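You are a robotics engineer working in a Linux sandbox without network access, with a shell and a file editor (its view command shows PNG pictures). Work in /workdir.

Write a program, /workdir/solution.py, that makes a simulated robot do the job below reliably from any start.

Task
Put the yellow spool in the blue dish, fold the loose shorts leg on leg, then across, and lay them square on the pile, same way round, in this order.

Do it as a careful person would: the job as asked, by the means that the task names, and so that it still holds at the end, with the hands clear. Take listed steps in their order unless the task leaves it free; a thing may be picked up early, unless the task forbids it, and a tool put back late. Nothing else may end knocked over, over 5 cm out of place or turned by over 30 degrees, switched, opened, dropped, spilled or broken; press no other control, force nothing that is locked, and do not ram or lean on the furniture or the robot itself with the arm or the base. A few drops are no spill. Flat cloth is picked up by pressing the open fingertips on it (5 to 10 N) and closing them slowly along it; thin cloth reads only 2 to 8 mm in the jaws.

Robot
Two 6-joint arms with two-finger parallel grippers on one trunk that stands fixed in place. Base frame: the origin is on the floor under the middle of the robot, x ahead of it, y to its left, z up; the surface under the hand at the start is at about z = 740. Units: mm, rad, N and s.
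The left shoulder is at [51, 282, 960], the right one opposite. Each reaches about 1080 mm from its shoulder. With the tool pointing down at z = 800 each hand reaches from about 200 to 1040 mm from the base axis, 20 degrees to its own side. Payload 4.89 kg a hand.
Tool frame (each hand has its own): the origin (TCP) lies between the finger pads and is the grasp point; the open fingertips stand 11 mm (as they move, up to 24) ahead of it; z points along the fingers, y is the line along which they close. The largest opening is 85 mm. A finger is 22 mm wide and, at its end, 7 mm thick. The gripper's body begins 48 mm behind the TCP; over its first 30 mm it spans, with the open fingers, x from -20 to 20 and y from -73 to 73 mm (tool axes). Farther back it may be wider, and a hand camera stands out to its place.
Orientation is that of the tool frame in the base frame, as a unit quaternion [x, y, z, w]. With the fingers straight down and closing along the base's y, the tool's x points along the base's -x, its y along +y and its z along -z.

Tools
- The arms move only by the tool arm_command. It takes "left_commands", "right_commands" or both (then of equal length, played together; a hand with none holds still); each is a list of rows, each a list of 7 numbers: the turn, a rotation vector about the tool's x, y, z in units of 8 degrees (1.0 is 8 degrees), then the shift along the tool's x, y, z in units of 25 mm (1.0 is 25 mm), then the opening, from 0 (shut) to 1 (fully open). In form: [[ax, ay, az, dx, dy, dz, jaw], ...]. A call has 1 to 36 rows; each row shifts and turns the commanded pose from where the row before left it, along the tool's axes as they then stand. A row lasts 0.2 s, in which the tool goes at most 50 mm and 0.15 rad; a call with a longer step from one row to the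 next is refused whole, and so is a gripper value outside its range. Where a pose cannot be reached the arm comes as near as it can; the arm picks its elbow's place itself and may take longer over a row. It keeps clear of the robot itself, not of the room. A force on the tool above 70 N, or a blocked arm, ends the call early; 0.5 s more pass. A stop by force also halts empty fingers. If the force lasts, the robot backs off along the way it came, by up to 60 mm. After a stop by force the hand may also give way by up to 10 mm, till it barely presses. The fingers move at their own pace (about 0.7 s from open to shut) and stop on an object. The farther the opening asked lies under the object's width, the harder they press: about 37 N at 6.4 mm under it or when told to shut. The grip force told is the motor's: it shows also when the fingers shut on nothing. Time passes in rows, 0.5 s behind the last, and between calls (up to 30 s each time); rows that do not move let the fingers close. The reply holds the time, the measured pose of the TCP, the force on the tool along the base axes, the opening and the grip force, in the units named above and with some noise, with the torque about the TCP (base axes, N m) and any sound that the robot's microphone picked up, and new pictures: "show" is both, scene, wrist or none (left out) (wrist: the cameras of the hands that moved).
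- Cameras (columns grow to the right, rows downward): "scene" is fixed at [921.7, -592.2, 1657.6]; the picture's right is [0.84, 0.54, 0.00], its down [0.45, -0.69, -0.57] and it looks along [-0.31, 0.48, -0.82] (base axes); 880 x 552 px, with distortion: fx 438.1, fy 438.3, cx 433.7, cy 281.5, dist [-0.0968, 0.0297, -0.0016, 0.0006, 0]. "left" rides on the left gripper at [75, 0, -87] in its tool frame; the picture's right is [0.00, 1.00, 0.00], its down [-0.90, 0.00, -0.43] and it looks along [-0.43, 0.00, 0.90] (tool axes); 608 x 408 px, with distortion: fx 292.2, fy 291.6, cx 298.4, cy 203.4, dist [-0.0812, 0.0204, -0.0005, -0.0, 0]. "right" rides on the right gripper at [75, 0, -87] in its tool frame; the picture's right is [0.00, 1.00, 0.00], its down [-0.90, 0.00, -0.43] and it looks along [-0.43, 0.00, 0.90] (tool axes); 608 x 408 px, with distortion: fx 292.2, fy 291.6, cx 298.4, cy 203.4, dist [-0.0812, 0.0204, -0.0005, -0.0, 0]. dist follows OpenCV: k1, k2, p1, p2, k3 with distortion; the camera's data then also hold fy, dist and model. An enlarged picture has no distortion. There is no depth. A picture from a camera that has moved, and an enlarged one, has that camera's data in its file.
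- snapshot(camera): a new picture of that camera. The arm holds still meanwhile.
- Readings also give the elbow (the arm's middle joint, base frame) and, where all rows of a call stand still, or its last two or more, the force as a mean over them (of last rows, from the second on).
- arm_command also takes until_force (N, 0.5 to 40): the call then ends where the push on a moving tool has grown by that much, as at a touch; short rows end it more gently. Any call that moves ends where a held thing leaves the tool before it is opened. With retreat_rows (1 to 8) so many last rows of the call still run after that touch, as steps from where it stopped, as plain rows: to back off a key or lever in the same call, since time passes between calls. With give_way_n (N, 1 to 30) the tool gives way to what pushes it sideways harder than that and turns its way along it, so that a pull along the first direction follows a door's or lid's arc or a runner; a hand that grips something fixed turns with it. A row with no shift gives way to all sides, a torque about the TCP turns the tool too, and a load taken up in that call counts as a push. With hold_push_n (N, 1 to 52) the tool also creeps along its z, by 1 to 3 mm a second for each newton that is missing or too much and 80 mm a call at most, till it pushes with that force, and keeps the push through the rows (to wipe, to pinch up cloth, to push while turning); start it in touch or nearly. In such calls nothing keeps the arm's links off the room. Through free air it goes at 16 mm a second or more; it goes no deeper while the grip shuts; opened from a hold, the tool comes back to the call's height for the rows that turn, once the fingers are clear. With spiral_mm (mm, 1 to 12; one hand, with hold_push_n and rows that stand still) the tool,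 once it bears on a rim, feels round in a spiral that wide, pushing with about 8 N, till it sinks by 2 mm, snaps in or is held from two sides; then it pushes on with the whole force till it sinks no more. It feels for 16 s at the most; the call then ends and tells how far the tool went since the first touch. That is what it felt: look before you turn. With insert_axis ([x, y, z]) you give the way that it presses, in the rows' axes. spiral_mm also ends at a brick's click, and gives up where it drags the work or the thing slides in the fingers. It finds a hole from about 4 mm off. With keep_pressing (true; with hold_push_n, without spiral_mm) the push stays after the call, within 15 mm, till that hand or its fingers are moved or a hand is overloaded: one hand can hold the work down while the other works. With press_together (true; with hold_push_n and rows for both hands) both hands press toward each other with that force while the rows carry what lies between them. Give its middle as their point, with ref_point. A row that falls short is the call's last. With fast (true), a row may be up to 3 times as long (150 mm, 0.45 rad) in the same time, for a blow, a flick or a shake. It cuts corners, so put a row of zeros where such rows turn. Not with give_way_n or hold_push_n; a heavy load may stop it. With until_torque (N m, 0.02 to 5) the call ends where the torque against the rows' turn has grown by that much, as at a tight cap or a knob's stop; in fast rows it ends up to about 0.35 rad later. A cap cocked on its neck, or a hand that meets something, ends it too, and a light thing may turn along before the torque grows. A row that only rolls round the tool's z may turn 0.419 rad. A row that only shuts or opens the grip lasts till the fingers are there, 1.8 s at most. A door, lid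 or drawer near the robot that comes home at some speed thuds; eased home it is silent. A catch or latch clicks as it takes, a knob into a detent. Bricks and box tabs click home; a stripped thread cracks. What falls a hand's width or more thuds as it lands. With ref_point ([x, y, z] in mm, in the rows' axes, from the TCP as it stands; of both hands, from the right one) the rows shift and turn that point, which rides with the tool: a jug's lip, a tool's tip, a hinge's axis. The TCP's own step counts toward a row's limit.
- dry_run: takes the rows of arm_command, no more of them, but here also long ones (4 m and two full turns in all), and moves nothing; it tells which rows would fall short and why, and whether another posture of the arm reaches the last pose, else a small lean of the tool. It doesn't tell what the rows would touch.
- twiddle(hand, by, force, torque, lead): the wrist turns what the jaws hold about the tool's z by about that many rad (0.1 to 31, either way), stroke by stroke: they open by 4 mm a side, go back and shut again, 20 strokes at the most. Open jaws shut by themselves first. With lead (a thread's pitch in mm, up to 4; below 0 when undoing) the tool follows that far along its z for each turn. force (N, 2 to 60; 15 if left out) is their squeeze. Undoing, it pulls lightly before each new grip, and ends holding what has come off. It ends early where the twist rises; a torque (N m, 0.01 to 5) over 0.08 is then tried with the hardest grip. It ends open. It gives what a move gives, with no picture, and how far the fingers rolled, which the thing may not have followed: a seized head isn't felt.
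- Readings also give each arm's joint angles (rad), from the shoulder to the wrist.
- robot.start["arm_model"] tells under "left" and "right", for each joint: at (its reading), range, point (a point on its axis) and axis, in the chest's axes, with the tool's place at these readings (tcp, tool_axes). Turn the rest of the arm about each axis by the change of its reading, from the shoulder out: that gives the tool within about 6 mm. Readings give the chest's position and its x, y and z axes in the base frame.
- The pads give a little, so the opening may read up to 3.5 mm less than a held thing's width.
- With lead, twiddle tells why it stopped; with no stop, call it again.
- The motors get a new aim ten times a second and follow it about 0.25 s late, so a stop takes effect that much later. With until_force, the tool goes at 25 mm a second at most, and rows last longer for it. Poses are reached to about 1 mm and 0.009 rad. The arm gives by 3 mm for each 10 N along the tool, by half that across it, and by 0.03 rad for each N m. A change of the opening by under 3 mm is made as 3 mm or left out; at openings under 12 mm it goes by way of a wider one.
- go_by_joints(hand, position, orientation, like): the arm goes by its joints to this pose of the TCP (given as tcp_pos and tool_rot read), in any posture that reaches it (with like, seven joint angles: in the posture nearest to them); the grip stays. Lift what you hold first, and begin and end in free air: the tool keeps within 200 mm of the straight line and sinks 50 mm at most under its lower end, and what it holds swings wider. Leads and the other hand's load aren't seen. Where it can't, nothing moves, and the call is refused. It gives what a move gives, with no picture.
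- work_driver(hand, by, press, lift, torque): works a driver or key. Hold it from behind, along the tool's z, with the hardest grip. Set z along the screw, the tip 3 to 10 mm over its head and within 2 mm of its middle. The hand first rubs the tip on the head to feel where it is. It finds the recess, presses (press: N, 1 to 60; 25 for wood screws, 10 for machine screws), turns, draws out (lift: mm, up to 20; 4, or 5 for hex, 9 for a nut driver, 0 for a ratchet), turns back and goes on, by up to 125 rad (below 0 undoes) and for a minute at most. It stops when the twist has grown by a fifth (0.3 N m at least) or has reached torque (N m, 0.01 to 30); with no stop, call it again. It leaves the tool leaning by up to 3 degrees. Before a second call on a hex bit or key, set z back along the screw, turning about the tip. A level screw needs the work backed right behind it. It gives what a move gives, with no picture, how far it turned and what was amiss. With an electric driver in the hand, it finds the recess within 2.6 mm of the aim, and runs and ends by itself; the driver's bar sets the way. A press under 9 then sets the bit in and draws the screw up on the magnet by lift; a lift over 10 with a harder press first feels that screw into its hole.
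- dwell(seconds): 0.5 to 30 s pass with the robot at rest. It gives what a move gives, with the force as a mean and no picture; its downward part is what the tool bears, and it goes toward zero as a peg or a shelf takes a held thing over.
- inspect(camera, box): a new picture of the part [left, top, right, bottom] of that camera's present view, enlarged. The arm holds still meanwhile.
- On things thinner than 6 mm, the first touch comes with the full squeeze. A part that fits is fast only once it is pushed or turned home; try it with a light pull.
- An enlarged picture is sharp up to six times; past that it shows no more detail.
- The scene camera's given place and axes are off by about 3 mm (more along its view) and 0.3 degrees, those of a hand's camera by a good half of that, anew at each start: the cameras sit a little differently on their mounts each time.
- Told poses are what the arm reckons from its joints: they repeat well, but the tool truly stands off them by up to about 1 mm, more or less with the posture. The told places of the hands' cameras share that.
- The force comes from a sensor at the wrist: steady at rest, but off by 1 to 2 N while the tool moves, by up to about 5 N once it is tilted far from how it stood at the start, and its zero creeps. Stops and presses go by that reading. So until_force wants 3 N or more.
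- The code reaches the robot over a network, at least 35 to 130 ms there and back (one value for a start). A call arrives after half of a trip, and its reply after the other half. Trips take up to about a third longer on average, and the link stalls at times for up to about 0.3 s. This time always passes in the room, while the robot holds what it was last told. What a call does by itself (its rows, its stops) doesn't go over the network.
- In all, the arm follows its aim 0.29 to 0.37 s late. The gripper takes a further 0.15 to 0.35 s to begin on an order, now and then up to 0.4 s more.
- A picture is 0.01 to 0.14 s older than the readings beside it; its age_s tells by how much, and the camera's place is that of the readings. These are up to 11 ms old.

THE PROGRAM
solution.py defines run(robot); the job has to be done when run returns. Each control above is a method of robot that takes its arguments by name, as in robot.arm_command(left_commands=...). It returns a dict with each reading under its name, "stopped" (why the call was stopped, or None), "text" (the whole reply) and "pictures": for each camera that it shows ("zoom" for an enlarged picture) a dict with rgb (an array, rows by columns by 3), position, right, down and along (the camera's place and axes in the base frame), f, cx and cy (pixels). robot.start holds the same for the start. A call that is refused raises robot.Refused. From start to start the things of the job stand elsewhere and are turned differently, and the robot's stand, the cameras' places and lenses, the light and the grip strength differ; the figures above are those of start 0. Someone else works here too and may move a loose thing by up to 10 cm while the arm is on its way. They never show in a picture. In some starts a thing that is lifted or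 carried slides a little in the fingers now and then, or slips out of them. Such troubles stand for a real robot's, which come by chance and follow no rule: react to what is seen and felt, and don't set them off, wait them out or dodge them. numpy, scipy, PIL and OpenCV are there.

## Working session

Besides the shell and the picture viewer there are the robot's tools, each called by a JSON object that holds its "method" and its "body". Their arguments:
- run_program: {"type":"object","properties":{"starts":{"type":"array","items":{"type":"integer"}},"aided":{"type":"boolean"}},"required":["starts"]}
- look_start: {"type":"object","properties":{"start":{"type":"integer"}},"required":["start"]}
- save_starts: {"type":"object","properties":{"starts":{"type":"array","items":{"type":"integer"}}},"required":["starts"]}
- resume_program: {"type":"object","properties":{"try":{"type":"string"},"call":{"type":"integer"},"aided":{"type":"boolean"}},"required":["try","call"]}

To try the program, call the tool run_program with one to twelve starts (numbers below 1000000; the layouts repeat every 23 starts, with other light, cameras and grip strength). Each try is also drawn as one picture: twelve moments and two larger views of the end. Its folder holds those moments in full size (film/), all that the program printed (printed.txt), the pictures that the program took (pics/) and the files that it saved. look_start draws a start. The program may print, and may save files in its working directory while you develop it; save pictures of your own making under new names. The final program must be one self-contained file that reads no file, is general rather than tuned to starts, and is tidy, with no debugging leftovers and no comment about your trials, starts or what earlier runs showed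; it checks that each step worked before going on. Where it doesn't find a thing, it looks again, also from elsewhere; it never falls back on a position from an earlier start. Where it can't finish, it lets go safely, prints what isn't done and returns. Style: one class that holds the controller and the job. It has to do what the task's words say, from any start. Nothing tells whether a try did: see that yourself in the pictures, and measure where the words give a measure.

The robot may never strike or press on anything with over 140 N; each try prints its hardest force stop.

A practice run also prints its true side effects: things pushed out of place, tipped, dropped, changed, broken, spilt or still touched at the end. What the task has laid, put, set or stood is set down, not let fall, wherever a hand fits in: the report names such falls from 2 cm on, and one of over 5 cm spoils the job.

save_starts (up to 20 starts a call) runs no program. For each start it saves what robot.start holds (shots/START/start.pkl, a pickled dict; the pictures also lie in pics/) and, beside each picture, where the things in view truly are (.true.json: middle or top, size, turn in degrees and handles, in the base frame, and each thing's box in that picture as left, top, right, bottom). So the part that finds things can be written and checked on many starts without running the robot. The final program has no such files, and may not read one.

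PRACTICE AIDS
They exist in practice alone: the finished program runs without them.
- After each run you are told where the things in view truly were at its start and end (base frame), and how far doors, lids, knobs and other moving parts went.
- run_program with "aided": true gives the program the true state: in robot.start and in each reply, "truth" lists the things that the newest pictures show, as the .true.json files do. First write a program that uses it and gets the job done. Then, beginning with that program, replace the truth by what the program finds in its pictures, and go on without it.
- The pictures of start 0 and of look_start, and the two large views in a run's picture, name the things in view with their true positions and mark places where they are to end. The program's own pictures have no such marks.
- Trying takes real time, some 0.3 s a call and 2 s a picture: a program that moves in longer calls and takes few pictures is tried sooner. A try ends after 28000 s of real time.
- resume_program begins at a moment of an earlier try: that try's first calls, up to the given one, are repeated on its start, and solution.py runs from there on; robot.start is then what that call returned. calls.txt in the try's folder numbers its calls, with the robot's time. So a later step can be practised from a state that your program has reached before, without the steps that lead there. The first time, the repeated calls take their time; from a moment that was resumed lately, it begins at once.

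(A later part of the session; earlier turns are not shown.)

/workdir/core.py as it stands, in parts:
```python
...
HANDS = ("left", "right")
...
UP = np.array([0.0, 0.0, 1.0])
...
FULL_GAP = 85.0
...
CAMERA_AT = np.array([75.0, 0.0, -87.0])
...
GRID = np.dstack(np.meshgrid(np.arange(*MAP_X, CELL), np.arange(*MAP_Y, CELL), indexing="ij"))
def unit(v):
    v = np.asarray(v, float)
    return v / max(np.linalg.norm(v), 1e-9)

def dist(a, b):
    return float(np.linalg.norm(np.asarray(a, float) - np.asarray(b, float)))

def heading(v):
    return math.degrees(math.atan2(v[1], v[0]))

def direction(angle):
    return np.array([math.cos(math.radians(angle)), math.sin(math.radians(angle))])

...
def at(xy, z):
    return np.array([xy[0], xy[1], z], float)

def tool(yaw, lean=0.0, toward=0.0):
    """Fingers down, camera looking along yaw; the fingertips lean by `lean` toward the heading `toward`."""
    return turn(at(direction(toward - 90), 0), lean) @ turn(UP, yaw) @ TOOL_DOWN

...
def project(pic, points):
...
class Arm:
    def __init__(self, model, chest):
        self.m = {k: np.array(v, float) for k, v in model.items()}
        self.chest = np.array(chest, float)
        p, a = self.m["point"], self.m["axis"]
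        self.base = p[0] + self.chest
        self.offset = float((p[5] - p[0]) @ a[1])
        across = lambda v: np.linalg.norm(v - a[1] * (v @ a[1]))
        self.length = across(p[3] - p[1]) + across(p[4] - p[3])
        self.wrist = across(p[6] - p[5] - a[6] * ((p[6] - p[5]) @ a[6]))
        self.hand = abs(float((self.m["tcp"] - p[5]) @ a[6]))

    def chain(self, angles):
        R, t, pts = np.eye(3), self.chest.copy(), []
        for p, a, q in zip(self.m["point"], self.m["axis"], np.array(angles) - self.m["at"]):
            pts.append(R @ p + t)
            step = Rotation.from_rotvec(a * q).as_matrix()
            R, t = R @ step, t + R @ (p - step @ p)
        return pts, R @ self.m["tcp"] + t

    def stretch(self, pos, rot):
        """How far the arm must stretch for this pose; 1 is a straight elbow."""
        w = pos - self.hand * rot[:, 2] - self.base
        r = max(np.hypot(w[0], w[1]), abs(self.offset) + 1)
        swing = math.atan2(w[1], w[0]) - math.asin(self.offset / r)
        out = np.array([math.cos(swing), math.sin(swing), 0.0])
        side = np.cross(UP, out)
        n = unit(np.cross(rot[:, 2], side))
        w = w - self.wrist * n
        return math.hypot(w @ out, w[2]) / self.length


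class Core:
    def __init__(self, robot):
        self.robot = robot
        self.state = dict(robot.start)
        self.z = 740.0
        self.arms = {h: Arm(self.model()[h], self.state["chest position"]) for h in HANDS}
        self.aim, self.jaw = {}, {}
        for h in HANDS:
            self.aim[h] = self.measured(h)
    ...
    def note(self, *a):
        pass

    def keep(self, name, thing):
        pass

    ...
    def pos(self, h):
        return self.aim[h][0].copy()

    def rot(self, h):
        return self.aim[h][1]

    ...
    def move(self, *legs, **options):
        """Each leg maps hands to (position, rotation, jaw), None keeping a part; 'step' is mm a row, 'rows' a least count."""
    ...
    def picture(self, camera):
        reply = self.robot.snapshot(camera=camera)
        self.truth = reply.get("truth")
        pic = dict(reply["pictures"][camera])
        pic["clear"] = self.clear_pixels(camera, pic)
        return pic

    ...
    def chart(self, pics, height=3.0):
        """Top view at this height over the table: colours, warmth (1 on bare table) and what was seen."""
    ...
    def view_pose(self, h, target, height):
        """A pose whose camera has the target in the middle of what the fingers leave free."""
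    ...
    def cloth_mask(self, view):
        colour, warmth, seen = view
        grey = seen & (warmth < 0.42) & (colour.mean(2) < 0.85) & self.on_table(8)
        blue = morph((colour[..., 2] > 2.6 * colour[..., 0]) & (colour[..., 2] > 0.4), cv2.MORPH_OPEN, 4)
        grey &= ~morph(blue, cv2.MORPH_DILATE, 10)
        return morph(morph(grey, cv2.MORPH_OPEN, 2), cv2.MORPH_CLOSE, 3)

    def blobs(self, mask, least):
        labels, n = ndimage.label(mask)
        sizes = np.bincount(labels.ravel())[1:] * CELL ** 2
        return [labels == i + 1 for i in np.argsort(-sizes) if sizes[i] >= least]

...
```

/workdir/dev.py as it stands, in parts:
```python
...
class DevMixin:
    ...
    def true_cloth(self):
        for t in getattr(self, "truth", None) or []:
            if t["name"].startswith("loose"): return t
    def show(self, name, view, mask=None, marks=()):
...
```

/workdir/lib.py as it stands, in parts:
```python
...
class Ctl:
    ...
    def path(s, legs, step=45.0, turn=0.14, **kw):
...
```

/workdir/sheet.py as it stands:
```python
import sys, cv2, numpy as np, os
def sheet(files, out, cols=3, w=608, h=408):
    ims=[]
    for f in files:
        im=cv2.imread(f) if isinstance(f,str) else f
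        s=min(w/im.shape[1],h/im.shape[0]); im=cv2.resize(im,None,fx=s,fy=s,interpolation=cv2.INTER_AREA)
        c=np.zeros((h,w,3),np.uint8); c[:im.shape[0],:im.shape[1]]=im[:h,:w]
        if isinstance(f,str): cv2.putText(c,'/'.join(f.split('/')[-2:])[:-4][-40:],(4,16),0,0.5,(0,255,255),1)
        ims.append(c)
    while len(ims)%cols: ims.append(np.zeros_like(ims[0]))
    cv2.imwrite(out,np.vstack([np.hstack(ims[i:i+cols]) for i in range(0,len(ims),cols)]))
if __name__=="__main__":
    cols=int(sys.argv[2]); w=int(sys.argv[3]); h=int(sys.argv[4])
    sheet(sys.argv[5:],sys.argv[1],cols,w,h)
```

{"method": "run_program", "body": {"starts": [1,2,3,6,7,8,10,12,17,19,21,22], "aided": true}}

```text
start 1: the program ran to its end; ended at 25 s after 14 calls; force stops 0; side effects: none; picture: runs/006_start1/film.png
truly, at the start (base frame, mm): yellow spool middle [432.0, -47.0, 758.0], turned 99.0 degrees; fold dish top [698.0, -320.0, 744.0], turned -90.0 degrees; loose pinstripe shorts middle [459.0, 385.0, 776.0], its own corners (two of the hem, then the upper outer ends) [[408.0, 389.0, 741.0], [432.0, 273.0, 741.0], [543.0, 279.0, 744.0], [541.0, 429.0, 742.0]], the middle of its top edge [491.0, 313.0, 741.0], 17% lying open; blue dish middle [698.0, -320.0, 751.0], turned -90.0 degrees
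truly, at the end (base frame, mm): yellow spool middle [705.0, -318.0, 762.0], turned -95.0 degrees; fold dish top [698.0, -320.0, 744.0], turned -90.0 degrees; loose pinstripe shorts middle [459.0, 385.0, 776.0], its own corners (two of the hem, then the upper outer ends) [[408.0, 389.0, 741.0], [432.0, 273.0, 741.0], [543.0, 279.0, 744.0], [541.0, 429.0, 742.0]], the middle of its top edge [491.0, 313.0, 741.0], 17% lying open; blue dish middle [698.0, -320.0, 751.0], turned -90.0 degrees; folded pinstripe shorts middle [435.0, -541.0, 764.0], turned -82.0 degrees; folded pinstripe shorts middle [420.0, -552.0, 748.0], turned -84.0 degrees

start 2: the program ran to its end; ended at 25 s after 14 calls; force stops 0; side effects: none; picture: runs/006_start2/film.png
truly, at the start (base frame, mm): yellow spool middle [468.0, -125.0, 758.0], turned -155.0 degrees; fold dish top [535.0, -300.0, 744.0], turned 5.0 degrees; loose pinstripe shorts middle [568.0, 206.0, 776.0], its own corners (two of the hem, then the upper outer ends) [[520.0, 222.0, 741.0], [515.0, 104.0, 741.0], [624.0, 83.0, 744.0], [659.0, 229.0, 742.0]], the middle of its top edge [582.0, 129.0, 741.0], 18% lying open; blue dish middle [535.0, -300.0, 751.0], turned 5.0 degrees
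truly, at the end (base frame, mm): yellow spool middle [536.0, -298.0, 762.0], turned 3.0 degrees; fold dish top [535.0, -300.0, 744.0], turned 5.0 degrees; loose pinstripe shorts middle [568.0, 206.0, 776.0], its own corners (two of the hem, then the upper outer ends) [[520.0, 222.0, 741.0], [515.0, 104.0, 741.0], [624.0, 83.0, 744.0], [659.0, 229.0, 742.0]], the middle of its top edge [582.0, 129.0, 741.0], 18% lying open; blue dish middle [535.0, -300.0, 751.0], turned 5.0 degrees; folded pinstripe shorts middle [642.0, -701.0, 764.0], turned -113.0 degrees; folded pinstripe shorts middle [634.0, -693.0, 748.0], turned -115.0 degrees

start 3: the program ran to its end; ended at 22 s after 14 calls; force stops 0; side effects: none; picture: runs/006_start3/film.png
truly, at the start (base frame, mm): yellow spool middle [400.0, -153.0, 758.0], turned -16.0 degrees; fold dish top [698.0, -320.0, 744.0], turned -90.0 degrees; loose pinstripe shorts middle [403.0, 299.0, 776.0], its own corners (two of the hem, then the upper outer ends) [[352.0, 304.0, 741.0], [373.0, 187.0, 741.0], [484.0, 190.0, 744.0], [487.0, 340.0, 742.0]], the middle of its top edge [433.0, 226.0, 741.0], 17% lying open; blue dish middle [698.0, -320.0, 751.0], turned -90.0 degrees
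truly, at the end (base frame, mm): yellow spool middle [696.0, -317.0, 762.0], turned 90.0 degrees; fold dish top [698.0, -320.0, 744.0], turned -90.0 degrees; loose pinstripe shorts middle [403.0, 299.0, 776.0], its own corners (two of the hem, then the upper outer ends) [[352.0, 304.0, 741.0], [373.0, 187.0, 741.0], [484.0, 190.0, 744.0], [487.0, 340.0, 742.0]], the middle of its top edge [433.0, 226.0, 741.0], 17% lying open; blue dish middle [698.0, -320.0, 751.0], turned -90.0 degrees; folded pinstripe shorts middle [440.0, -518.0, 764.0], turned -78.0 degrees; folded pinstripe shorts middle [426.0, -527.0, 748.0], turned -81.0 degrees

start 6: the program ran to its end; ended at 23 s after 14 calls; force stops 0; side effects: none; picture: runs/006_start6/film.png
truly, at the start (base frame, mm): yellow spool middle [623.0, -141.0, 758.0], turned -48.0 degrees; fold dish top [798.0, -420.0, 744.0], turned -90.0 degrees; loose pinstripe shorts middle [577.0, 289.0, 776.0], its own corners (two of the hem, then the upper outer ends) [[526.0, 295.0, 741.0], [544.0, 179.0, 741.0], [655.0, 179.0, 744.0], [661.0, 329.0, 742.0]], the middle of its top edge [605.0, 216.0, 741.0], 18% lying open
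truly, at the end (base frame, mm): yellow spool middle [798.0, -424.0, 762.0], turned -90.0 degrees; fold dish top [798.0, -420.0, 744.0], turned -90.0 degrees; loose pinstripe shorts middle [577.0, 289.0, 776.0], its own corners (two of the hem, then the upper outer ends) [[526.0, 295.0, 741.0], [544.0, 179.0, 741.0], [655.0, 179.0, 744.0], [661.0, 329.0, 742.0]], the middle of its top edge [605.0, 216.0, 741.0], 18% lying open; blue dish middle [798.0, -420.0, 751.0], turned -90.0 degrees; folded pinstripe shorts middle [536.0, -649.0, 764.0], turned -96.0 degrees; folded pinstripe shorts middle [516.0, -652.0, 748.0], turned -99.0 degrees

start 7: the program ran to its end; ended at 22 s after 14 calls; force stops 0; side effects: none; picture: runs/006_start7/film.png
truly, at the start (base frame, mm): yellow spool middle [759.0, -353.0, 758.0], turned -121.0 degrees; fold dish top [898.0, -620.0, 744.0], turned -90.0 degrees; loose pinstripe shorts middle [673.0, -33.0, 776.0], its own corners (two of the hem, then the upper outer ends) [[628.0, -10.0, 741.0], [606.0, -126.0, 741.0], [710.0, -163.0, 744.0], [767.0, -24.0, 742.0]], the middle of its top edge [675.0, -111.0, 741.0], 17% lying open; folded pinstripe shorts middle [604.0, -709.0, 764.0], turned -88.0 degrees; folded pinstripe shorts middle [585.0, -723.0, 748.0], turned -91.0 degrees
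truly, at the end (base frame, mm): yellow spool middle [897.0, -619.0, 762.0], turned 90.0 degrees; fold dish top [898.0, -620.0, 744.0], turned -90.0 degrees; loose pinstripe shorts middle [673.0, -33.0, 776.0], its own corners (two of the hem, then the upper outer ends) [[628.0, -10.0, 741.0], [606.0, -126.0, 741.0], [710.0, -163.0, 744.0], [767.0, -24.0, 742.0]], the middle of its top edge [675.0, -111.0, 741.0], 17% lying open; blue dish middle [898.0, -620.0, 751.0], turned -90.0 degrees; folded pinstripe shorts middle [604.0, -709.0, 764.0], turned -88.0 degrees; folded pinstripe shorts middle [585.0, -723.0, 748.0], turned -91.0 degrees

start 8: the program ran to its end; ended at 22 s after 14 calls; force stops 0; side effects: none; picture: runs/006_start8/film.png
truly, at the start (base frame, mm): yellow spool middle [357.0, -123.0, 758.0], turned 108.0 degrees; fold dish top [588.0, -161.0, 744.0], turned -179.0 degrees; loose pinstripe shorts middle [555.0, 299.0, 776.0], its own corners (two of the hem, then the upper outer ends) [[504.0, 300.0, 741.0], [536.0, 186.0, 741.0], [646.0, 199.0, 744.0], [634.0, 349.0, 742.0]], the middle of its top edge [592.0, 230.0, 741.0], 17% lying open; blue dish middle [588.0, -161.0, 751.0], turned -179.0 degrees
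truly, at the end (base frame, mm): yellow spool middle [582.0, -161.0, 762.0], turned -180.0 degrees; fold dish top [588.0, -161.0, 744.0], turned -179.0 degrees; loose pinstripe shorts middle [555.0, 299.0, 776.0], its own corners (two of the hem, then the upper outer ends) [[504.0, 300.0, 741.0], [536.0, 186.0, 741.0], [646.0, 199.0, 744.0], [634.0, 349.0, 742.0]], the middle of its top edge [592.0, 230.0, 741.0], 17% lying open; blue dish middle [588.0, -161.0, 751.0], turned -179.0 degrees; folded pinstripe shorts middle [651.0, -526.0, 764.0], turned -85.0 degrees; folded pinstripe shorts middle [634.0, -538.0, 748.0], turned -88.0 degrees

start 10: the program ran to its end; ended at 24 s after 14 calls; force stops 0; side effects: none; picture: runs/006_start10/film.png
truly, at the start (base frame, mm): yellow spool middle [592.0, -184.0, 758.0], turned -114.0 degrees; fold dish top [748.0, -570.0, 744.0], turned -90.0 degrees; loose pinstripe shorts middle [543.0, 2.0, 776.0], its own corners (two of the hem, then the upper outer ends) [[492.0, -2.0, 741.0], [533.0, -113.0, 741.0], [642.0, -91.0, 744.0], [618.0, 58.0, 742.0]], the middle of its top edge [585.0, -64.0, 741.0], 17% lying open; blue dish middle [748.0, -570.0, 751.0], turned -90.0 degrees; folded pinstripe shorts middle [491.0, -746.0, 764.0], turned -78.0 degrees; folded pinstripe shorts middle [477.0, -755.0, 748.0], turned -81.0 degrees
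truly, at the end (base frame, mm): yellow spool middle [748.0, -575.0, 762.0], turned -90.0 degrees; fold dish top [748.0, -570.0, 744.0], turned -90.0 degrees; loose pinstripe shorts middle [543.0, 2.0, 776.0], its own corners (two of the hem, then the upper outer ends) [[492.0, -2.0, 741.0], [533.0, -113.0, 741.0], [642.0, -91.0, 744.0], [618.0, 58.0, 742.0]], the middle of its top edge [585.0, -64.0, 741.0], 17% lying open; blue dish middle [748.0, -570.0, 751.0], turned -90.0 degrees; folded pinstripe shorts middle [491.0, -746.0, 764.0], turned -78.0 degrees; folded pinstripe shorts middle [477.0, -755.0, 748.0], turned -81.0 degrees

start 12: the program ran to its end; ended at 22 s after 14 calls; force stops 0; side effects: none; picture: runs/006_start12/film.png
truly, at the start (base frame, mm): yellow spool middle [471.0, -182.0, 758.0], turned -17.0 degrees; fold dish top [698.0, -370.0, 744.0], turned -90.0 degrees; loose pinstripe shorts middle [497.0, 289.0, 776.0], its own corners (two of the hem, then the upper outer ends) [[452.0, 314.0, 741.0], [426.0, 197.0, 741.0], [530.0, 158.0, 744.0], [590.0, 296.0, 742.0]], the middle of its top edge [497.0, 211.0, 741.0], 17% lying open; blue dish middle [698.0, -370.0, 751.0], turned -90.0 degrees
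truly, at the end (base frame, mm): yellow spool middle [701.0, -375.0, 762.0], turned -90.0 degrees; fold dish top [698.0, -370.0, 744.0], turned -90.0 degrees; loose pinstripe shorts middle [497.0, 289.0, 776.0], its own corners (two of the hem, then the upper outer ends) [[452.0, 314.0, 741.0], [426.0, 197.0, 741.0], [530.0, 158.0, 744.0], [590.0, 296.0, 742.0]], the middle of its top edge [497.0, 211.0, 741.0], 17% lying open; blue dish middle [698.0, -370.0, 751.0], turned -90.0 degrees; folded pinstripe shorts middle [407.0, -524.0, 764.0], turned -91.0 degrees; folded pinstripe shorts middle [388.0, -537.0, 748.0], turned -93.0 degrees

start 17: the program ran to its end; ended at 22 s after 14 calls; force stops 0; side effects: none; picture: runs/006_start17/film.png
truly, at the start (base frame, mm): yellow spool middle [706.0, -243.0, 758.0], turned -6.0 degrees; fold dish top [731.0, -117.0, 744.0], turned 172.0 degrees; loose pinstripe shorts middle [653.0, 250.0, 776.0], its own corners (two of the hem, then the upper outer ends) [[602.0, 250.0, 741.0], [634.0, 137.0, 741.0], [745.0, 151.0, 744.0], [732.0, 301.0, 742.0]], the middle of its top edge [690.0, 181.0, 741.0], 17% lying open; blue dish middle [731.0, -117.0, 751.0], turned 172.0 degrees
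truly, at the end (base frame, mm): yellow spool middle [728.0, -119.0, 762.0], turned 172.0 degrees; fold dish top [731.0, -117.0, 744.0], turned 172.0 degrees; loose pinstripe shorts middle [653.0, 250.0, 776.0], its own corners (two of the hem, then the upper outer ends) [[602.0, 250.0, 741.0], [634.0, 137.0, 741.0], [745.0, 151.0, 744.0], [732.0, 301.0, 742.0]], the middle of its top edge [690.0, 181.0, 741.0], 17% lying open; blue dish middle [731.0, -117.0, 751.0], turned 172.0 degrees

start 19: the program ran to its end; ended at 22 s after 14 calls; force stops 0; side effects: none; picture: runs/006_start19/film.png
truly, at the start (base frame, mm): yellow spool middle [536.0, -200.0, 758.0], turned -66.0 degrees; fold dish top [798.0, -370.0, 744.0], turned -90.0 degrees; loose pinstripe shorts middle [598.0, 287.0, 776.0], its own corners (two of the hem, then the upper outer ends) [[548.0, 296.0, 741.0], [561.0, 178.0, 741.0], [672.0, 173.0, 744.0], [684.0, 323.0, 742.0]], the middle of its top edge [623.0, 213.0, 741.0], 17% lying open; blue dish middle [798.0, -370.0, 751.0], turned -90.0 degrees
truly, at the end (base frame, mm): yellow spool middle [796.0, -372.0, 762.0], turned -90.0 degrees; fold dish top [798.0, -370.0, 744.0], turned -90.0 degrees; loose pinstripe shorts middle [598.0, 287.0, 776.0], its own corners (two of the hem, then the upper outer ends) [[548.0, 296.0, 741.0], [561.0, 178.0, 741.0], [672.0, 173.0, 744.0], [684.0, 323.0, 742.0]], the middle of its top edge [623.0, 213.0, 741.0], 17% lying open; blue dish middle [798.0, -370.0, 751.0], turned -90.0 degrees; folded pinstripe shorts middle [584.0, -604.0, 764.0], turned -95.0 degrees; folded pinstripe shorts middle [564.0, -609.0, 748.0], turned -98.0 degrees

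start 21: the program ran to its end; ended at 25 s after 14 calls; force stops 0; side effects: none; picture: runs/006_start21/film.png
truly, at the start (base frame, mm): yellow spool middle [514.0, -260.0, 758.0], turned 166.0 degrees; fold dish top [698.0, -370.0, 744.0], turned -90.0 degrees; loose pinstripe shorts middle [495.0, 318.0, 776.0], its own corners (two of the hem, then the upper outer ends) [[448.0, 337.0, 741.0], [436.0, 220.0, 741.0], [543.0, 192.0, 744.0], [587.0, 336.0, 742.0]], the middle of its top edge [504.0, 241.0, 741.0], 17% lying open; blue dish middle [698.0, -370.0, 751.0], turned -90.0 degrees; folded pinstripe shorts middle [469.0, -495.0, 764.0], turned -83.0 degrees; folded pinstripe shorts middle [453.0, -506.0, 748.0], turned -85.0 degrees
truly, at the end (base frame, mm): yellow spool middle [701.0, -364.0, 762.0], turned 87.0 degrees; fold dish top [699.0, -370.0, 744.0], turned -90.0 degrees; loose pinstripe shorts middle [495.0, 318.0, 776.0], its own corners (two of the hem, then the upper outer ends) [[448.0, 337.0, 741.0], [436.0, 220.0, 741.0], [543.0, 192.0, 744.0], [587.0, 336.0, 742.0]], the middle of its top edge [504.0, 241.0, 741.0], 17% lying open; blue dish middle [699.0, -370.0, 751.0], turned -90.0 degrees; folded pinstripe shorts middle [469.0, -495.0, 764.0], turned -83.0 degrees; folded pinstripe shorts middle [453.0, -506.0, 748.0], turned -85.0 degrees

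start 22: the program ran to its end; ended at 22 s after 14 calls; force stops 0; side effects: none; picture: runs/006_start22/film.png
truly, at the start (base frame, mm): yellow spool middle [634.0, -106.0, 758.0], turned -79.0 degrees; fold dish top [848.0, -420.0, 744.0], turned -90.0 degrees; loose pinstripe shorts middle [691.0, 202.0, 776.0], its own corners (two of the hem, then the upper outer ends) [[642.0, 219.0, 741.0], [636.0, 101.0, 741.0], [745.0, 78.0, 744.0], [781.0, 224.0, 742.0]], the middle of its top edge [703.0, 125.0, 741.0], 17% lying open; blue dish middle [848.0, -420.0, 751.0], turned -90.0 degrees
truly, at the end (base frame, mm): yellow spool middle [849.0, -422.0, 762.0], turned -90.0 degrees; fold dish top [848.0, -420.0, 744.0], turned -90.0 degrees; loose pinstripe shorts middle [691.0, 202.0, 776.0], its own corners (two of the hem, then the upper outer ends) [[642.0, 219.0, 741.0], [636.0, 101.0, 741.0], [745.0, 78.0, 744.0], [781.0, 224.0, 742.0]], the middle of its top edge [703.0, 125.0, 741.0], 17% lying open; blue dish middle [848.0, -420.0, 751.0], turned -90.0 degrees; folded pinstripe shorts middle [710.0, -670.0, 764.0], turned -92.0 degrees; folded pinstripe shorts middle [689.0, -680.0, 748.0], turned -95.0 degrees
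```

```bash
cd /workdir; tail -qn1 runs/006_start*/log.txt | cut -c1-150; cat > off.py <<'EOF'
from dev import *
import glob
class _R: pass
def offline(cls=Dev):
    r=_R(); r.start=pickle.load(open("/workdir/shots/0/start.pkl","rb")); c=cls(r); c.note=lambda *a: None; return c
def load(c,f):
    k=pickle.load(open(f,"rb")); c.table=k["table"]; c.truth=k["truth"]; c.state.update(k["state"]); return k["thing"]
EOF
cat > t3.py <<'EOF'
from off import *
from sheet import sheet
c=offline(); ims=[]
piles={1:(435,-541,-82),2:(642,-701,-113),3:(440,-518,-78),6:(536,-649,-96),7:(604,-709,-88),8:(651,-526,-85),10:(491,-746,-78),12:(407,-524,-91),19:(584,-604,-95),21:(469,-495,-83),22:(710,-670,-92)}
for s in (1,2,3,6,7,8,10,12,17,19,21,22):
    pics=load(c,glob.glob(f"runs/006_start{s}/k_*pile.pkl")[0])
    v=c.chart(pics,30); m=c.cloth_mask(v); b=min(c.blobs(m,30000),key=lambda b:GRID[b][:,1].mean())
    print(s,c.table.ravel(), b.sum()*4, GRID[b].mean(0).round(), piles.get(s))
    if s in (1,2,7):
        x,y,a=piles[s]; U,V=np.meshgrid(np.arange(190,-190,-.6),np.arange(200,-200,-.6),indexing="ij")
        P=np.array([x,y])+U[...,None]*direction(a+90)+V[...,None]*direction(a+180)
        u,vv,_=project(pics[0],np.dstack([P,np.full(U.shape,772)])); im=cv2.remap(pics[0]["rgb"],u.astype("f"),vv.astype("f"),1)[...,::-1].copy()
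        im=(255*(im/255.)**.7).astype(np.uint8)
        for g in range(-150,151,50):
            cv2.line(im,(0,int((190-g)/.6)),(700,int((190-g)/.6)),(0,200,0),1); cv2.line(im,(int((200-g)/.6),0),(int((200-g)/.6),700),(0,200,0),1)
            cv2.putText(im,str(g),(0,int((190-g)/.6)),0,.4,(0,0,255)); cv2.putText(im,str(g),(int((200-g)/.6),10),0,.4,(0,0,255))
        ims.append(im)
sheet(ims,"v/a.jpg",3,667,634)
EOF
python3 t3.py
```

```text
[   34   25.3] dish (array([ 698.67352295, -320.76089478]), 89.75877380371094, np.True_) spool (array([ 705.6402666 , -318.09890459]), 174.92693155999
[   36   23.7] dish (array([ 748.02709961, -572.07891846]), 90.01330378558487, np.True_) spool (array([ 747.89406922, -577.06507155]), -179.6810495708
[   33   22.2] dish (array([ 699.56884766, -371.41903687]), 90.10451606661081, np.True_) spool (array([ 702.15644791, -375.78023017]), 179.25699946056
[   31   21.9] dish (array([ 731.8873291 , -118.52692413]), 171.86466217041016, np.True_) spool (array([ 728.32954416, -120.25377589]), 82.47790676586
[   32   21.5] dish (array([ 798.18939209, -371.1505127 ]), 90.07502664625645, np.True_) spool (array([ 796.264195  , -373.13268895]), -179.3935368115
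[   34   24.6] dish (array([ 534.46057129, -299.05160522]), 4.417241096496582, np.True_) spool (array([ 535.23035259, -296.58046297]), 93.886508674962
[   33   24.9] dish (array([ 699.55859375, -371.16177368]), 89.73532104492188, np.True_) spool (array([ 701.566745  , -364.86489607]), 177.23061963224
[   31   22.3] dish (array([ 847.78662109, -420.8163147 ]), 89.95742797851562, np.True_) spool (array([ 849.68276185, -422.7400132 ]), -179.8369793014
[   31   22.1] dish (array([ 695.17431641, -321.89355469]), 90.35458499193192, np.True_) spool (array([ 693.51327712, -318.90429102]), -179.7135360426
[   31   22.8] dish (array([ 796.40081787, -422.27227783]), 89.9980239868164, np.True_) spool (array([ 796.60170427, -426.10446162]), -179.60821023853
[   33   22.3] dish (array([ 895.88470459, -619.05426025]), 89.71137237548828, np.True_) spool (array([ 897.43734437, -617.84120469]), -178.3360830954
[   30   21.9] dish (array([ 588.54156494, -159.23739624]), 0.6834999918937683, np.True_) spool (array([ 582.22109598, -159.49785592]), 91.73624484352
1 [ 256. -900.  954.  700.] 70820 [ 424. -528.] (435, -541, -82)
2 [ 256. -998. 1006.  600.] 71964 [ 639. -683.] (642, -701, -113)
3 [ 254. -900.  948.  694.] 71284 [ 424. -506.] (440, -518, -78)
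6 [  296. -1002.  1052.   598.] 71824 [ 526. -636.] (536, -649, -96)
7 [  392. -1198.  1152.   404.] 72556 [ 591. -693.] (604, -709, -88)
8 [ 296. -946. 1054.  652.] 72256 [ 641. -510.] (651, -526, -85)
10 [  252. -1154.  1004.   446.] 72960 [ 478. -736.] (491, -746, -78)
12 [ 256. -948.  952.  648.] 70832 [ 399. -510.] (407, -524, -91)
17 [ 446. -950. 1202.  646.] 71492 [ 782. -550.] None
19 [ 296. -948. 1054.  648.] 70848 [ 577. -589.] (584, -604, -95)
21 [ 252. -952.  954.  650.] 72124 [ 458. -483.] (469, -495, -83)
22 [ 346. -998. 1106.  600.] 71996 [ 701. -655.] (710, -670, -92)
```

View /workdir/v/a.jpg

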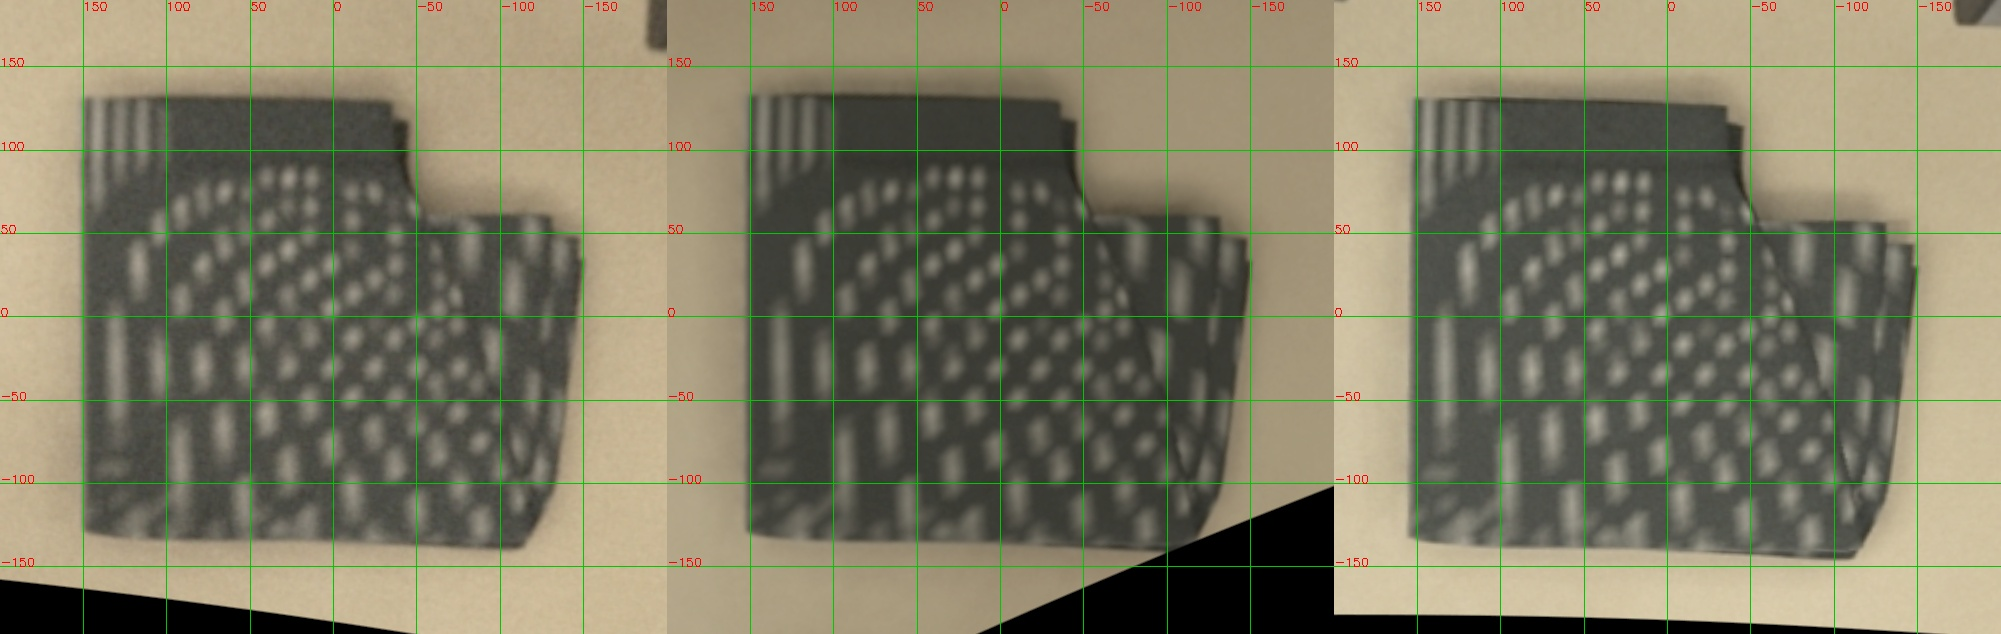

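```bash
cd /workdir; for d in runs/005_* runs/006_*; do echo $d $(stat -c %y $d/solution.py $d/m_01* $d/printed.txt $d/film.png | cut -c12-19); done; ps aux --sort=-%cpu | head -5
```

```text
runs/005_start0 12:52:04 12:52:09 12:57:12 00:00:00
runs/005_start1 12:52:02 12:52:08 13:00:25 00:00:00
runs/005_start4 12:52:04 12:52:09 13:00:40 00:00:00
runs/005_start6 12:52:03 12:52:08 13:00:21 00:00:00
runs/006_start1 13:08:01 13:08:07 13:08:02 00:00:00
runs/006_start10 13:07:18 13:07:24 13:07:18 00:00:00
runs/006_start12 13:07:17 13:07:23 13:07:18 00:00:00
runs/006_start17 13:07:18 13:07:24 13:07:19 00:00:00
runs/006_start19 13:07:18 13:07:24 13:07:18 00:00:00
runs/006_start2 13:08:00 13:08:06 13:08:01 00:00:00
runs/006_start21 13:08:03 13:08:09 13:08:03 00:00:00
runs/006_start22 13:08:02 13:08:07 13:08:02 00:00:00
runs/006_start3 13:07:16 13:07:23 13:07:17 00:00:00
runs/006_start6 13:08:01 13:08:07 13:08:02 00:00:00
runs/006_start7 13:07:18 13:07:24 13:07:19 00:00:00
runs/006_start8 13:08:04 13:08:10 13:08:04 00:00:00
USER       PID %CPU %MEM    VSZ   RSS TTY      STAT START   TIME COMMAND
root         1  0.3  0.3  64876 12960 ?        S<Ll 12:28   0:09 /process_api --firecracker-init --addr 0.0.0.0:2024 --max-ws-buffer-size 32768 --block-local-connections --log-vsock-port 5002 --control-vsock-port 5001 --listen-vsock-port 2024 --tcp-readiness-only --auth-required
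root      1533  0.2  0.0      0     0 ?        I    13:07   0:00 [kdamond.0]
root      1503  0.0  0.0      0     0 ?        I    13:07   0:00 [kworker/0:1-events]
```

```bash
cd /workdir; python3 - <<'EOF'
s=open('core.py').read()
a=s.index('    def stretch(self, pos, rot):'); b=s.index('class Core:')
s=s[:a]+'''    def solve(self, pos, rot):
        """For this pose: how far the arm stretches (1 is a straight elbow), its roll, and balls that fill its links."""
        z = rot[:, 2]
        w = pos - self.hand * z - self.base
        r = max(math.hypot(w[0], w[1]), abs(self.offset) + 1)
        swing = math.atan2(w[1], w[0]) - math.asin(self.offset / r)
        out = np.array([math.cos(swing), math.sin(swing), 0.0])
        side = np.array([-out[1], out[0], 0.0])
        n = unit((z @ out) * UP - z[2] * out)
        w1 = w - self.wrist * n
        span = math.hypot(w1 @ out, w1[2])
        fore = self.length - self.upper
        rise = math.atan2(w1[2], w1 @ out) + math.acos(max(-1, min(1, (span ** 2 + self.upper ** 2 - fore ** 2) / (2 * span * self.upper))))
        elbow = self.upper * (math.cos(rise) * out + math.sin(rise) * UP)
        inward, tip = side * self.offset, pos - self.base
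        ends = np.array([(inward, elbow + inward), (elbow + inward, elbow), (elbow, w1 - inward), (w1 - 1.4 * inward, w1), (w1 - 55 * n, w),
                         (w - 55 * z, tip - 90 * z), (tip - 50 * z - 40 * rot[:, 1], tip - 50 * z + 40 * rot[:, 1]), (tip - 50 * z, tip), (tip - 90 * z, tip + rot @ CAMERA_AT)])
        balls = self.base + (ends[:, :1] + (ends[:, 1:] - ends[:, :1]) * np.linspace(0, 1, 7)[:, None]).reshape(-1, 3)
        roll = math.degrees(math.acos(max(-1, min(1, -rot[:, 0] @ n))))
        return span / self.length, roll, balls

    def stretch(self, pos, rot):
        return self.solve(pos, rot)[0]


LINK_RADII = np.repeat([62.0, 62, 48, 46, 46, 44, 28, 25, 26], 7)

def clearance(balls_a, balls_b):
    return float((np.linalg.norm(balls_a[:, None] - balls_b, axis=2) - LINK_RADII[:, None] - LINK_RADII).min())


'''+s[b:]
s=s.replace("self.length = across(p[3] - p[1]) + across(p[4] - p[3])","self.upper = across(p[3] - p[1])\n        self.length = self.upper + across(p[4] - p[3])")
s+='''
    def options(self, h, points, yaws, costs=None, leans=(0, 12, 24, 36, -12, -24, -36, -48), limit=0.985):
        """Reachable rotations for a hand that visits these points, level-fingered: (cost, rotation, balls at the first point)."""
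        found = []
        for yaw, cost in zip(yaws, costs or [0] * len(yaws)):
            for lean in leans:
                R = tool(yaw, lean, yaw)
                solved = [self.arms[h].solve(p, R) for p in points]
                if all(0.3 < s[0] < limit and s[1] < 150 for s in solved):
                    found.append((cost + abs(lean) / 12 + solved[0][1] / 90, R, solved[0][2]))
        return sorted(found, key=lambda o: o[0])

    def pair(self, left, right, room=25.0):
        """The cheapest pair of options that keeps the arms apart, as (cost, left rotation, right rotation), or None."""
        pairs = sorted(((a[0] + b[0], i, j) for i, a in enumerate(left[:24]) for j, b in enumerate(right[:24])))
        for cost, i, j in pairs[:250]:
            if clearance(left[i][2], right[j][2]) > room:
                return cost, left[i][1], right[j][1]
        return None

    def carry_rot(self, h, p, yaw):
        """The rotation nearest to upright, with this yaw, that reaches p."""
        out = heading(p[:2] - self.arms[h].base[:2])
        for lean in range(0, 85, 3):
            R = tool(yaw, lean, out)
            if self.arms[h].stretch(p, R) < 0.975:
                break
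        return R
'''
open('core.py','w').write(s)
EOF
tail -3 runs/005_start0/calls.txt
cat > solution.py <<'EOF'
import sys
sys.path.insert(0, "/workdir")
from dev import *
class Exp(Dev):
    def look(self, name, hands=HANDS):
        pics = [self.picture(h) for h in hands]
        v = self.chart(pics)
        m = self.cloth_mask(v); self.show(name, v, m); self.keep(name, pics)
        return v, m
    def pinch2(self, spots, opening=46.0, push=7.0, rest=0.0):
        jaw = opening / FULL_GAP
        self.move({h: (at(xy, self.z + rest + 110), R, jaw) for h, (xy, R) in spots.items()},
                  {"step": 28, **{h: (at(xy, self.z + rest + 26),) for h, (xy, R) in spots.items()}})
        self.move({"rows": 2, **{h: () for h in spots}}, {"rows": 3, **{h: (None, None, 0.0) for h in spots}}, hold_push_n=push)
    def a(self):
        self.table = np.array([[348, -950.], [1106, 650]])
        self.look("start")
        W, H = np.array([942., 291]), np.array([471., 287]); e = unit(H - W); n = np.array([-e[1], e[0]])
        pw, ph = W + 22*e + 18*n, H - 22*e + 18*n
        yaws = [heading(e) + 90*k for k in range(4)]
        best = self.pair(self.options("left", [at(pw, 765)], yaws, [0, 1, 0, 1]), self.options("right", [at(ph, 765)], yaws, [0, 1, 0, 1]))
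        self.note(pw, ph, best)
        self.move({"left": (at(pw, 900), best[1]), "right": (at(ph - (0, 200), 1000), best[2])})
        self.pinch2({"left": (pw, best[1]), "right": (ph, best[2])})
        self.picture("left"); self.picture("right")
        span = dist(pw, ph); yl, yr = heading(-best[1][:, 0]), heading(-best[2][:, 0]); a0 = heading(pw - ph)
        def both(mid, z, a, **kw):
            leg = dict(kw)
            for h, s, y in (("left", 1, yl), ("right", -1, yr)):
                p = at(np.array(mid) + s*span/2*direction(a), z); leg[h] = (p, self.carry_rot(h, p, y + a - a0))
            return leg
        self.move({"left": (at(pw, 800),), "right": (at(ph, 800),), "step": 20}, both((700, 220), 950, 30), both((740, 150), 1150, 65), both((850, 120), 1300, 80))
        self.picture("scene"); self.note(self.true_cloth())
        self.move(both((900, 120), 1240, 80), both((420, 120), 800, 80, step=30), both((385, 120), 770, 80, step=15), {"rows": 1})
        self.picture("scene"); self.picture("left"); self.picture("right")
        self.move({"left": (None, None, 0.35), "right": (None, None, 0.35)}, {h: (self.pos(h) + 80*UP,) for h in HANDS},
                  {"left": (*self.view_pose("left", np.array([680, 300.]), 650), 1.0), "right": (*self.view_pose("right", np.array([620, -80.]), 680), 1.0)})
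        self.look("laid")
def run(robot):
    Exp(robot).a()
EOF
python3 - <<'EOF'
import sys; sys.path.insert(0,'/workdir')
from off import *
c=offline()
pw,ph=np.array([920,273.]),np.array([493,269.]); yaws=[180+90*k for k in range(4)]
t=time.time(); L=c.options("left",[at(pw,765)],yaws,[0,1,0,1]); R=c.options("right",[at(ph,765)],yaws,[0,1,0,1]); b=c.pair(L,R); print(time.time()-t,len(L),len(R),b)
print(c.arms["left"].solve(np.array([605.1, 251.2, 1023.0]),tool(0))[2][[7,13,20,27,34]].round(), c.arms["left"].chain([0.063, 0.187, 0.0, 1.674, 1.862, 1.571, 0.063]))
EOF
```

```text
22 50.0 s arm_command
23 50.1 s snapshot
24 50.2 s snapshot
0.0057866573333740234 19 28 (2.4642574759625577, array([[-1.0000000e+00,  2.4492936e-16,  0.0000000e+00],
       [ 2.4492936e-16,  1.0000000e+00,  0.0000000e+00],
       [ 0.0000000e+00,  0.0000000e+00, -1.0000000e+00]]), array([[-9.13545458e-01,  2.39635546e-16, -4.06736643e-01],
       [ 2.29047918e-16,  1.00000000e+00,  7.47163092e-17],
       [ 4.06736643e-01, -2.49054364e-17, -9.13545458e-01]]))
[[ 131.  281. 1378.]
 [ 139.  415. 1378.]
 [ 514.  391. 1265.]
 [ 505.  258. 1265.]
 [ 605.  251. 1265.]] ([array([ 59.9, 420.1, 960.1]), array([ 51.22478614, 282.39843623, 960.1       ]), array([ 51.22478614, 282.39843623, 960.1       ]), array([ 138.31460444,  408.12599149, 1377.73558924]), array([ 513.12209177,  384.48691948, 1265.48104941]), array([ 505.14491589,  257.68548153, 1265.48106875]), array([ 605.11322636,  251.43727443, 1165.64617099])], array([ 605.20881091,  251.4853446 , 1023.54621126]))
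```

{"method": "resume_program", "body": {"try": "005_start0", "call": 24, "aided": true}}

```text
start 0: the program ran to its end; ended at 74 s after 16 calls; force stops 0; side effects: fold spool on the floor; picture: runs/007_start0/film.png
truly, at the start (base frame, mm): yellow spool middle [540.0, -40.0, 758.0], turned -140.0 degrees; fold dish top [848.0, -370.0, 744.0], turned -90.0 degrees; loose pinstripe shorts middle [645.0, 306.0, 776.0], its own corners (two of the hem, then the upper outer ends) [[594.0, 303.0, 741.0], [634.0, 191.0, 741.0], [743.0, 212.0, 744.0], [721.0, 361.0, 742.0]], the middle of its top edge [686.0, 239.0, 741.0], 17% lying open
truly, at the end (base frame, mm): fold dish top [848.0, -370.0, 744.0], turned -90.0 degrees; loose pinstripe shorts middle [761.0, 108.0, 752.0], its own corners (two of the hem, then the upper outer ends) [[471.0, 287.0, 754.0], [844.0, -134.0, 741.0], [825.0, 92.0, 741.0], [942.0, 291.0, 743.0]], the middle of its top edge [789.0, 188.0, 742.0], 58% lying open
```

```bash
cd /workdir; cut -c1-330 runs/007_start0/log.txt;  python3 sheet.py v/a.jpg 3 608 408 $(ls runs/007_start0/pics/*.png | tail -8) runs/007_start0/m_*laid.png
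```

```text
[  524   50.2] truth start [[471.0, 287.0, 754.0], [844.0, -134.0, 741.0], [825.0, 92.0, 741.0], [942.0, 291.0, 743.0]] [789.0, 188.0, 742.0] 0.58 788.0
[  524   50.2] [920.15365405 272.8138193 ] [493.15206741 269.18747886] (2.4648619821293183, array([[-0.99996394, -0.00849226,  0.        ],
       [-0.00849226,  0.99996394,  0.        ],
       [ 0.        ,  0.        , -1.        ]]), array([[-9.13512515e-01, -8.49226276e-03, -4.06721976e-01],
       [-7.75806807e-03,  9.99963940e-01, -3.45411445e-03],
       [ 4.06736643e-01, -1.08274889e-17, -9.13545458e-01]]))
[  529   53.5] cmd 10 {} {'left': ([919, 272, 898], 2.4, 'gap', 85.3, 'F', [-0.1, -0.2, -0.2]), 'right': ([492, 69, 1000], 1.2, 'gap', 84.8, 'F', [0.8, -0.3, 0.5])}  
[  532   55.6] cmd 9 {} {'left': ([919, 272, 849], 83.1, 'gap', 46.0, 'F', [-0.9, 0.2, 0.2]), 'right': ([491, 259, 857], 92.0, 'gap', 46.3, 'F', [-0.3, 0.1, 0.0])}  ['right hand out of reach, approached as far as the arm can: row 6 (row 6: the arm would meet the other arm; short by 12.0 mm and 0.0 rad)']
[  537   58.1] cmd 5 {'hold_push_n': 7.0} {'left': ([919, 271, 838], 10.8, 'gap', 0.0, 'F', [-1.9, -0.3, -0.6]), 'right': ([487, 259, 849], 9.4, 'gap', 0.0, 'F', [0.0, -0.2, -0.2])}  
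[  547   62.9] cmd 19 {} {'left': ([886, 331, 1300], 1.9, 'gap', 0.0, 'F', [-0.2, -0.6, -0.9]), 'right': ([814, -92, 1298], 2.7, 'gap', 0.0, 'F', [-0.2, 0.1, -0.5])}  
[  550   62.9] {'name': 'loose pinstripe shorts', 'centre': [761.0, 108.0, 752.0], 'corners': [[934.0, -127.0, 751.0], [940.0, 304.0, 756.0], [471.0, 287.0, 754.0], [673.0, -96.0, 742.0]], 'top_z': 788.0, 'own_corners': [[471.0, 287.0, 754.0], [844.0, -134.0, 741.0], [825.0, 92.0, 741.0], [942.0, 291.0, 743.0]], 'lies_open': 0.5
[  567   69.5] cmd 29 {} {'left': ([421, 330, 768], 1.7, 'gap', 0.0, 'F', [0.4, -0.6, -0.6]), 'right': ([349, -90, 768], 2.1, 'gap', 0.0, 'F', [-0.1, -0.4, 0.2])}  
[  579   74.2] cmd 15 {} {'left': ([669, 314, 1299], 2.5, 'gap', 85.3, 'F', [-1.0, 0.3, -0.1]), 'right': ([590, -136, 1330], 2.6, 'gap', 85.3, 'F', [-1.0, 0.3, -0.1])}  
[  581   74.2] truth laid [[471.0, 287.0, 754.0], [844.0, -134.0, 741.0], [825.0, 92.0, 741.0], [942.0, 291.0, 743.0]] [789.0, 188.0, 742.0] 0.58 788.0
```

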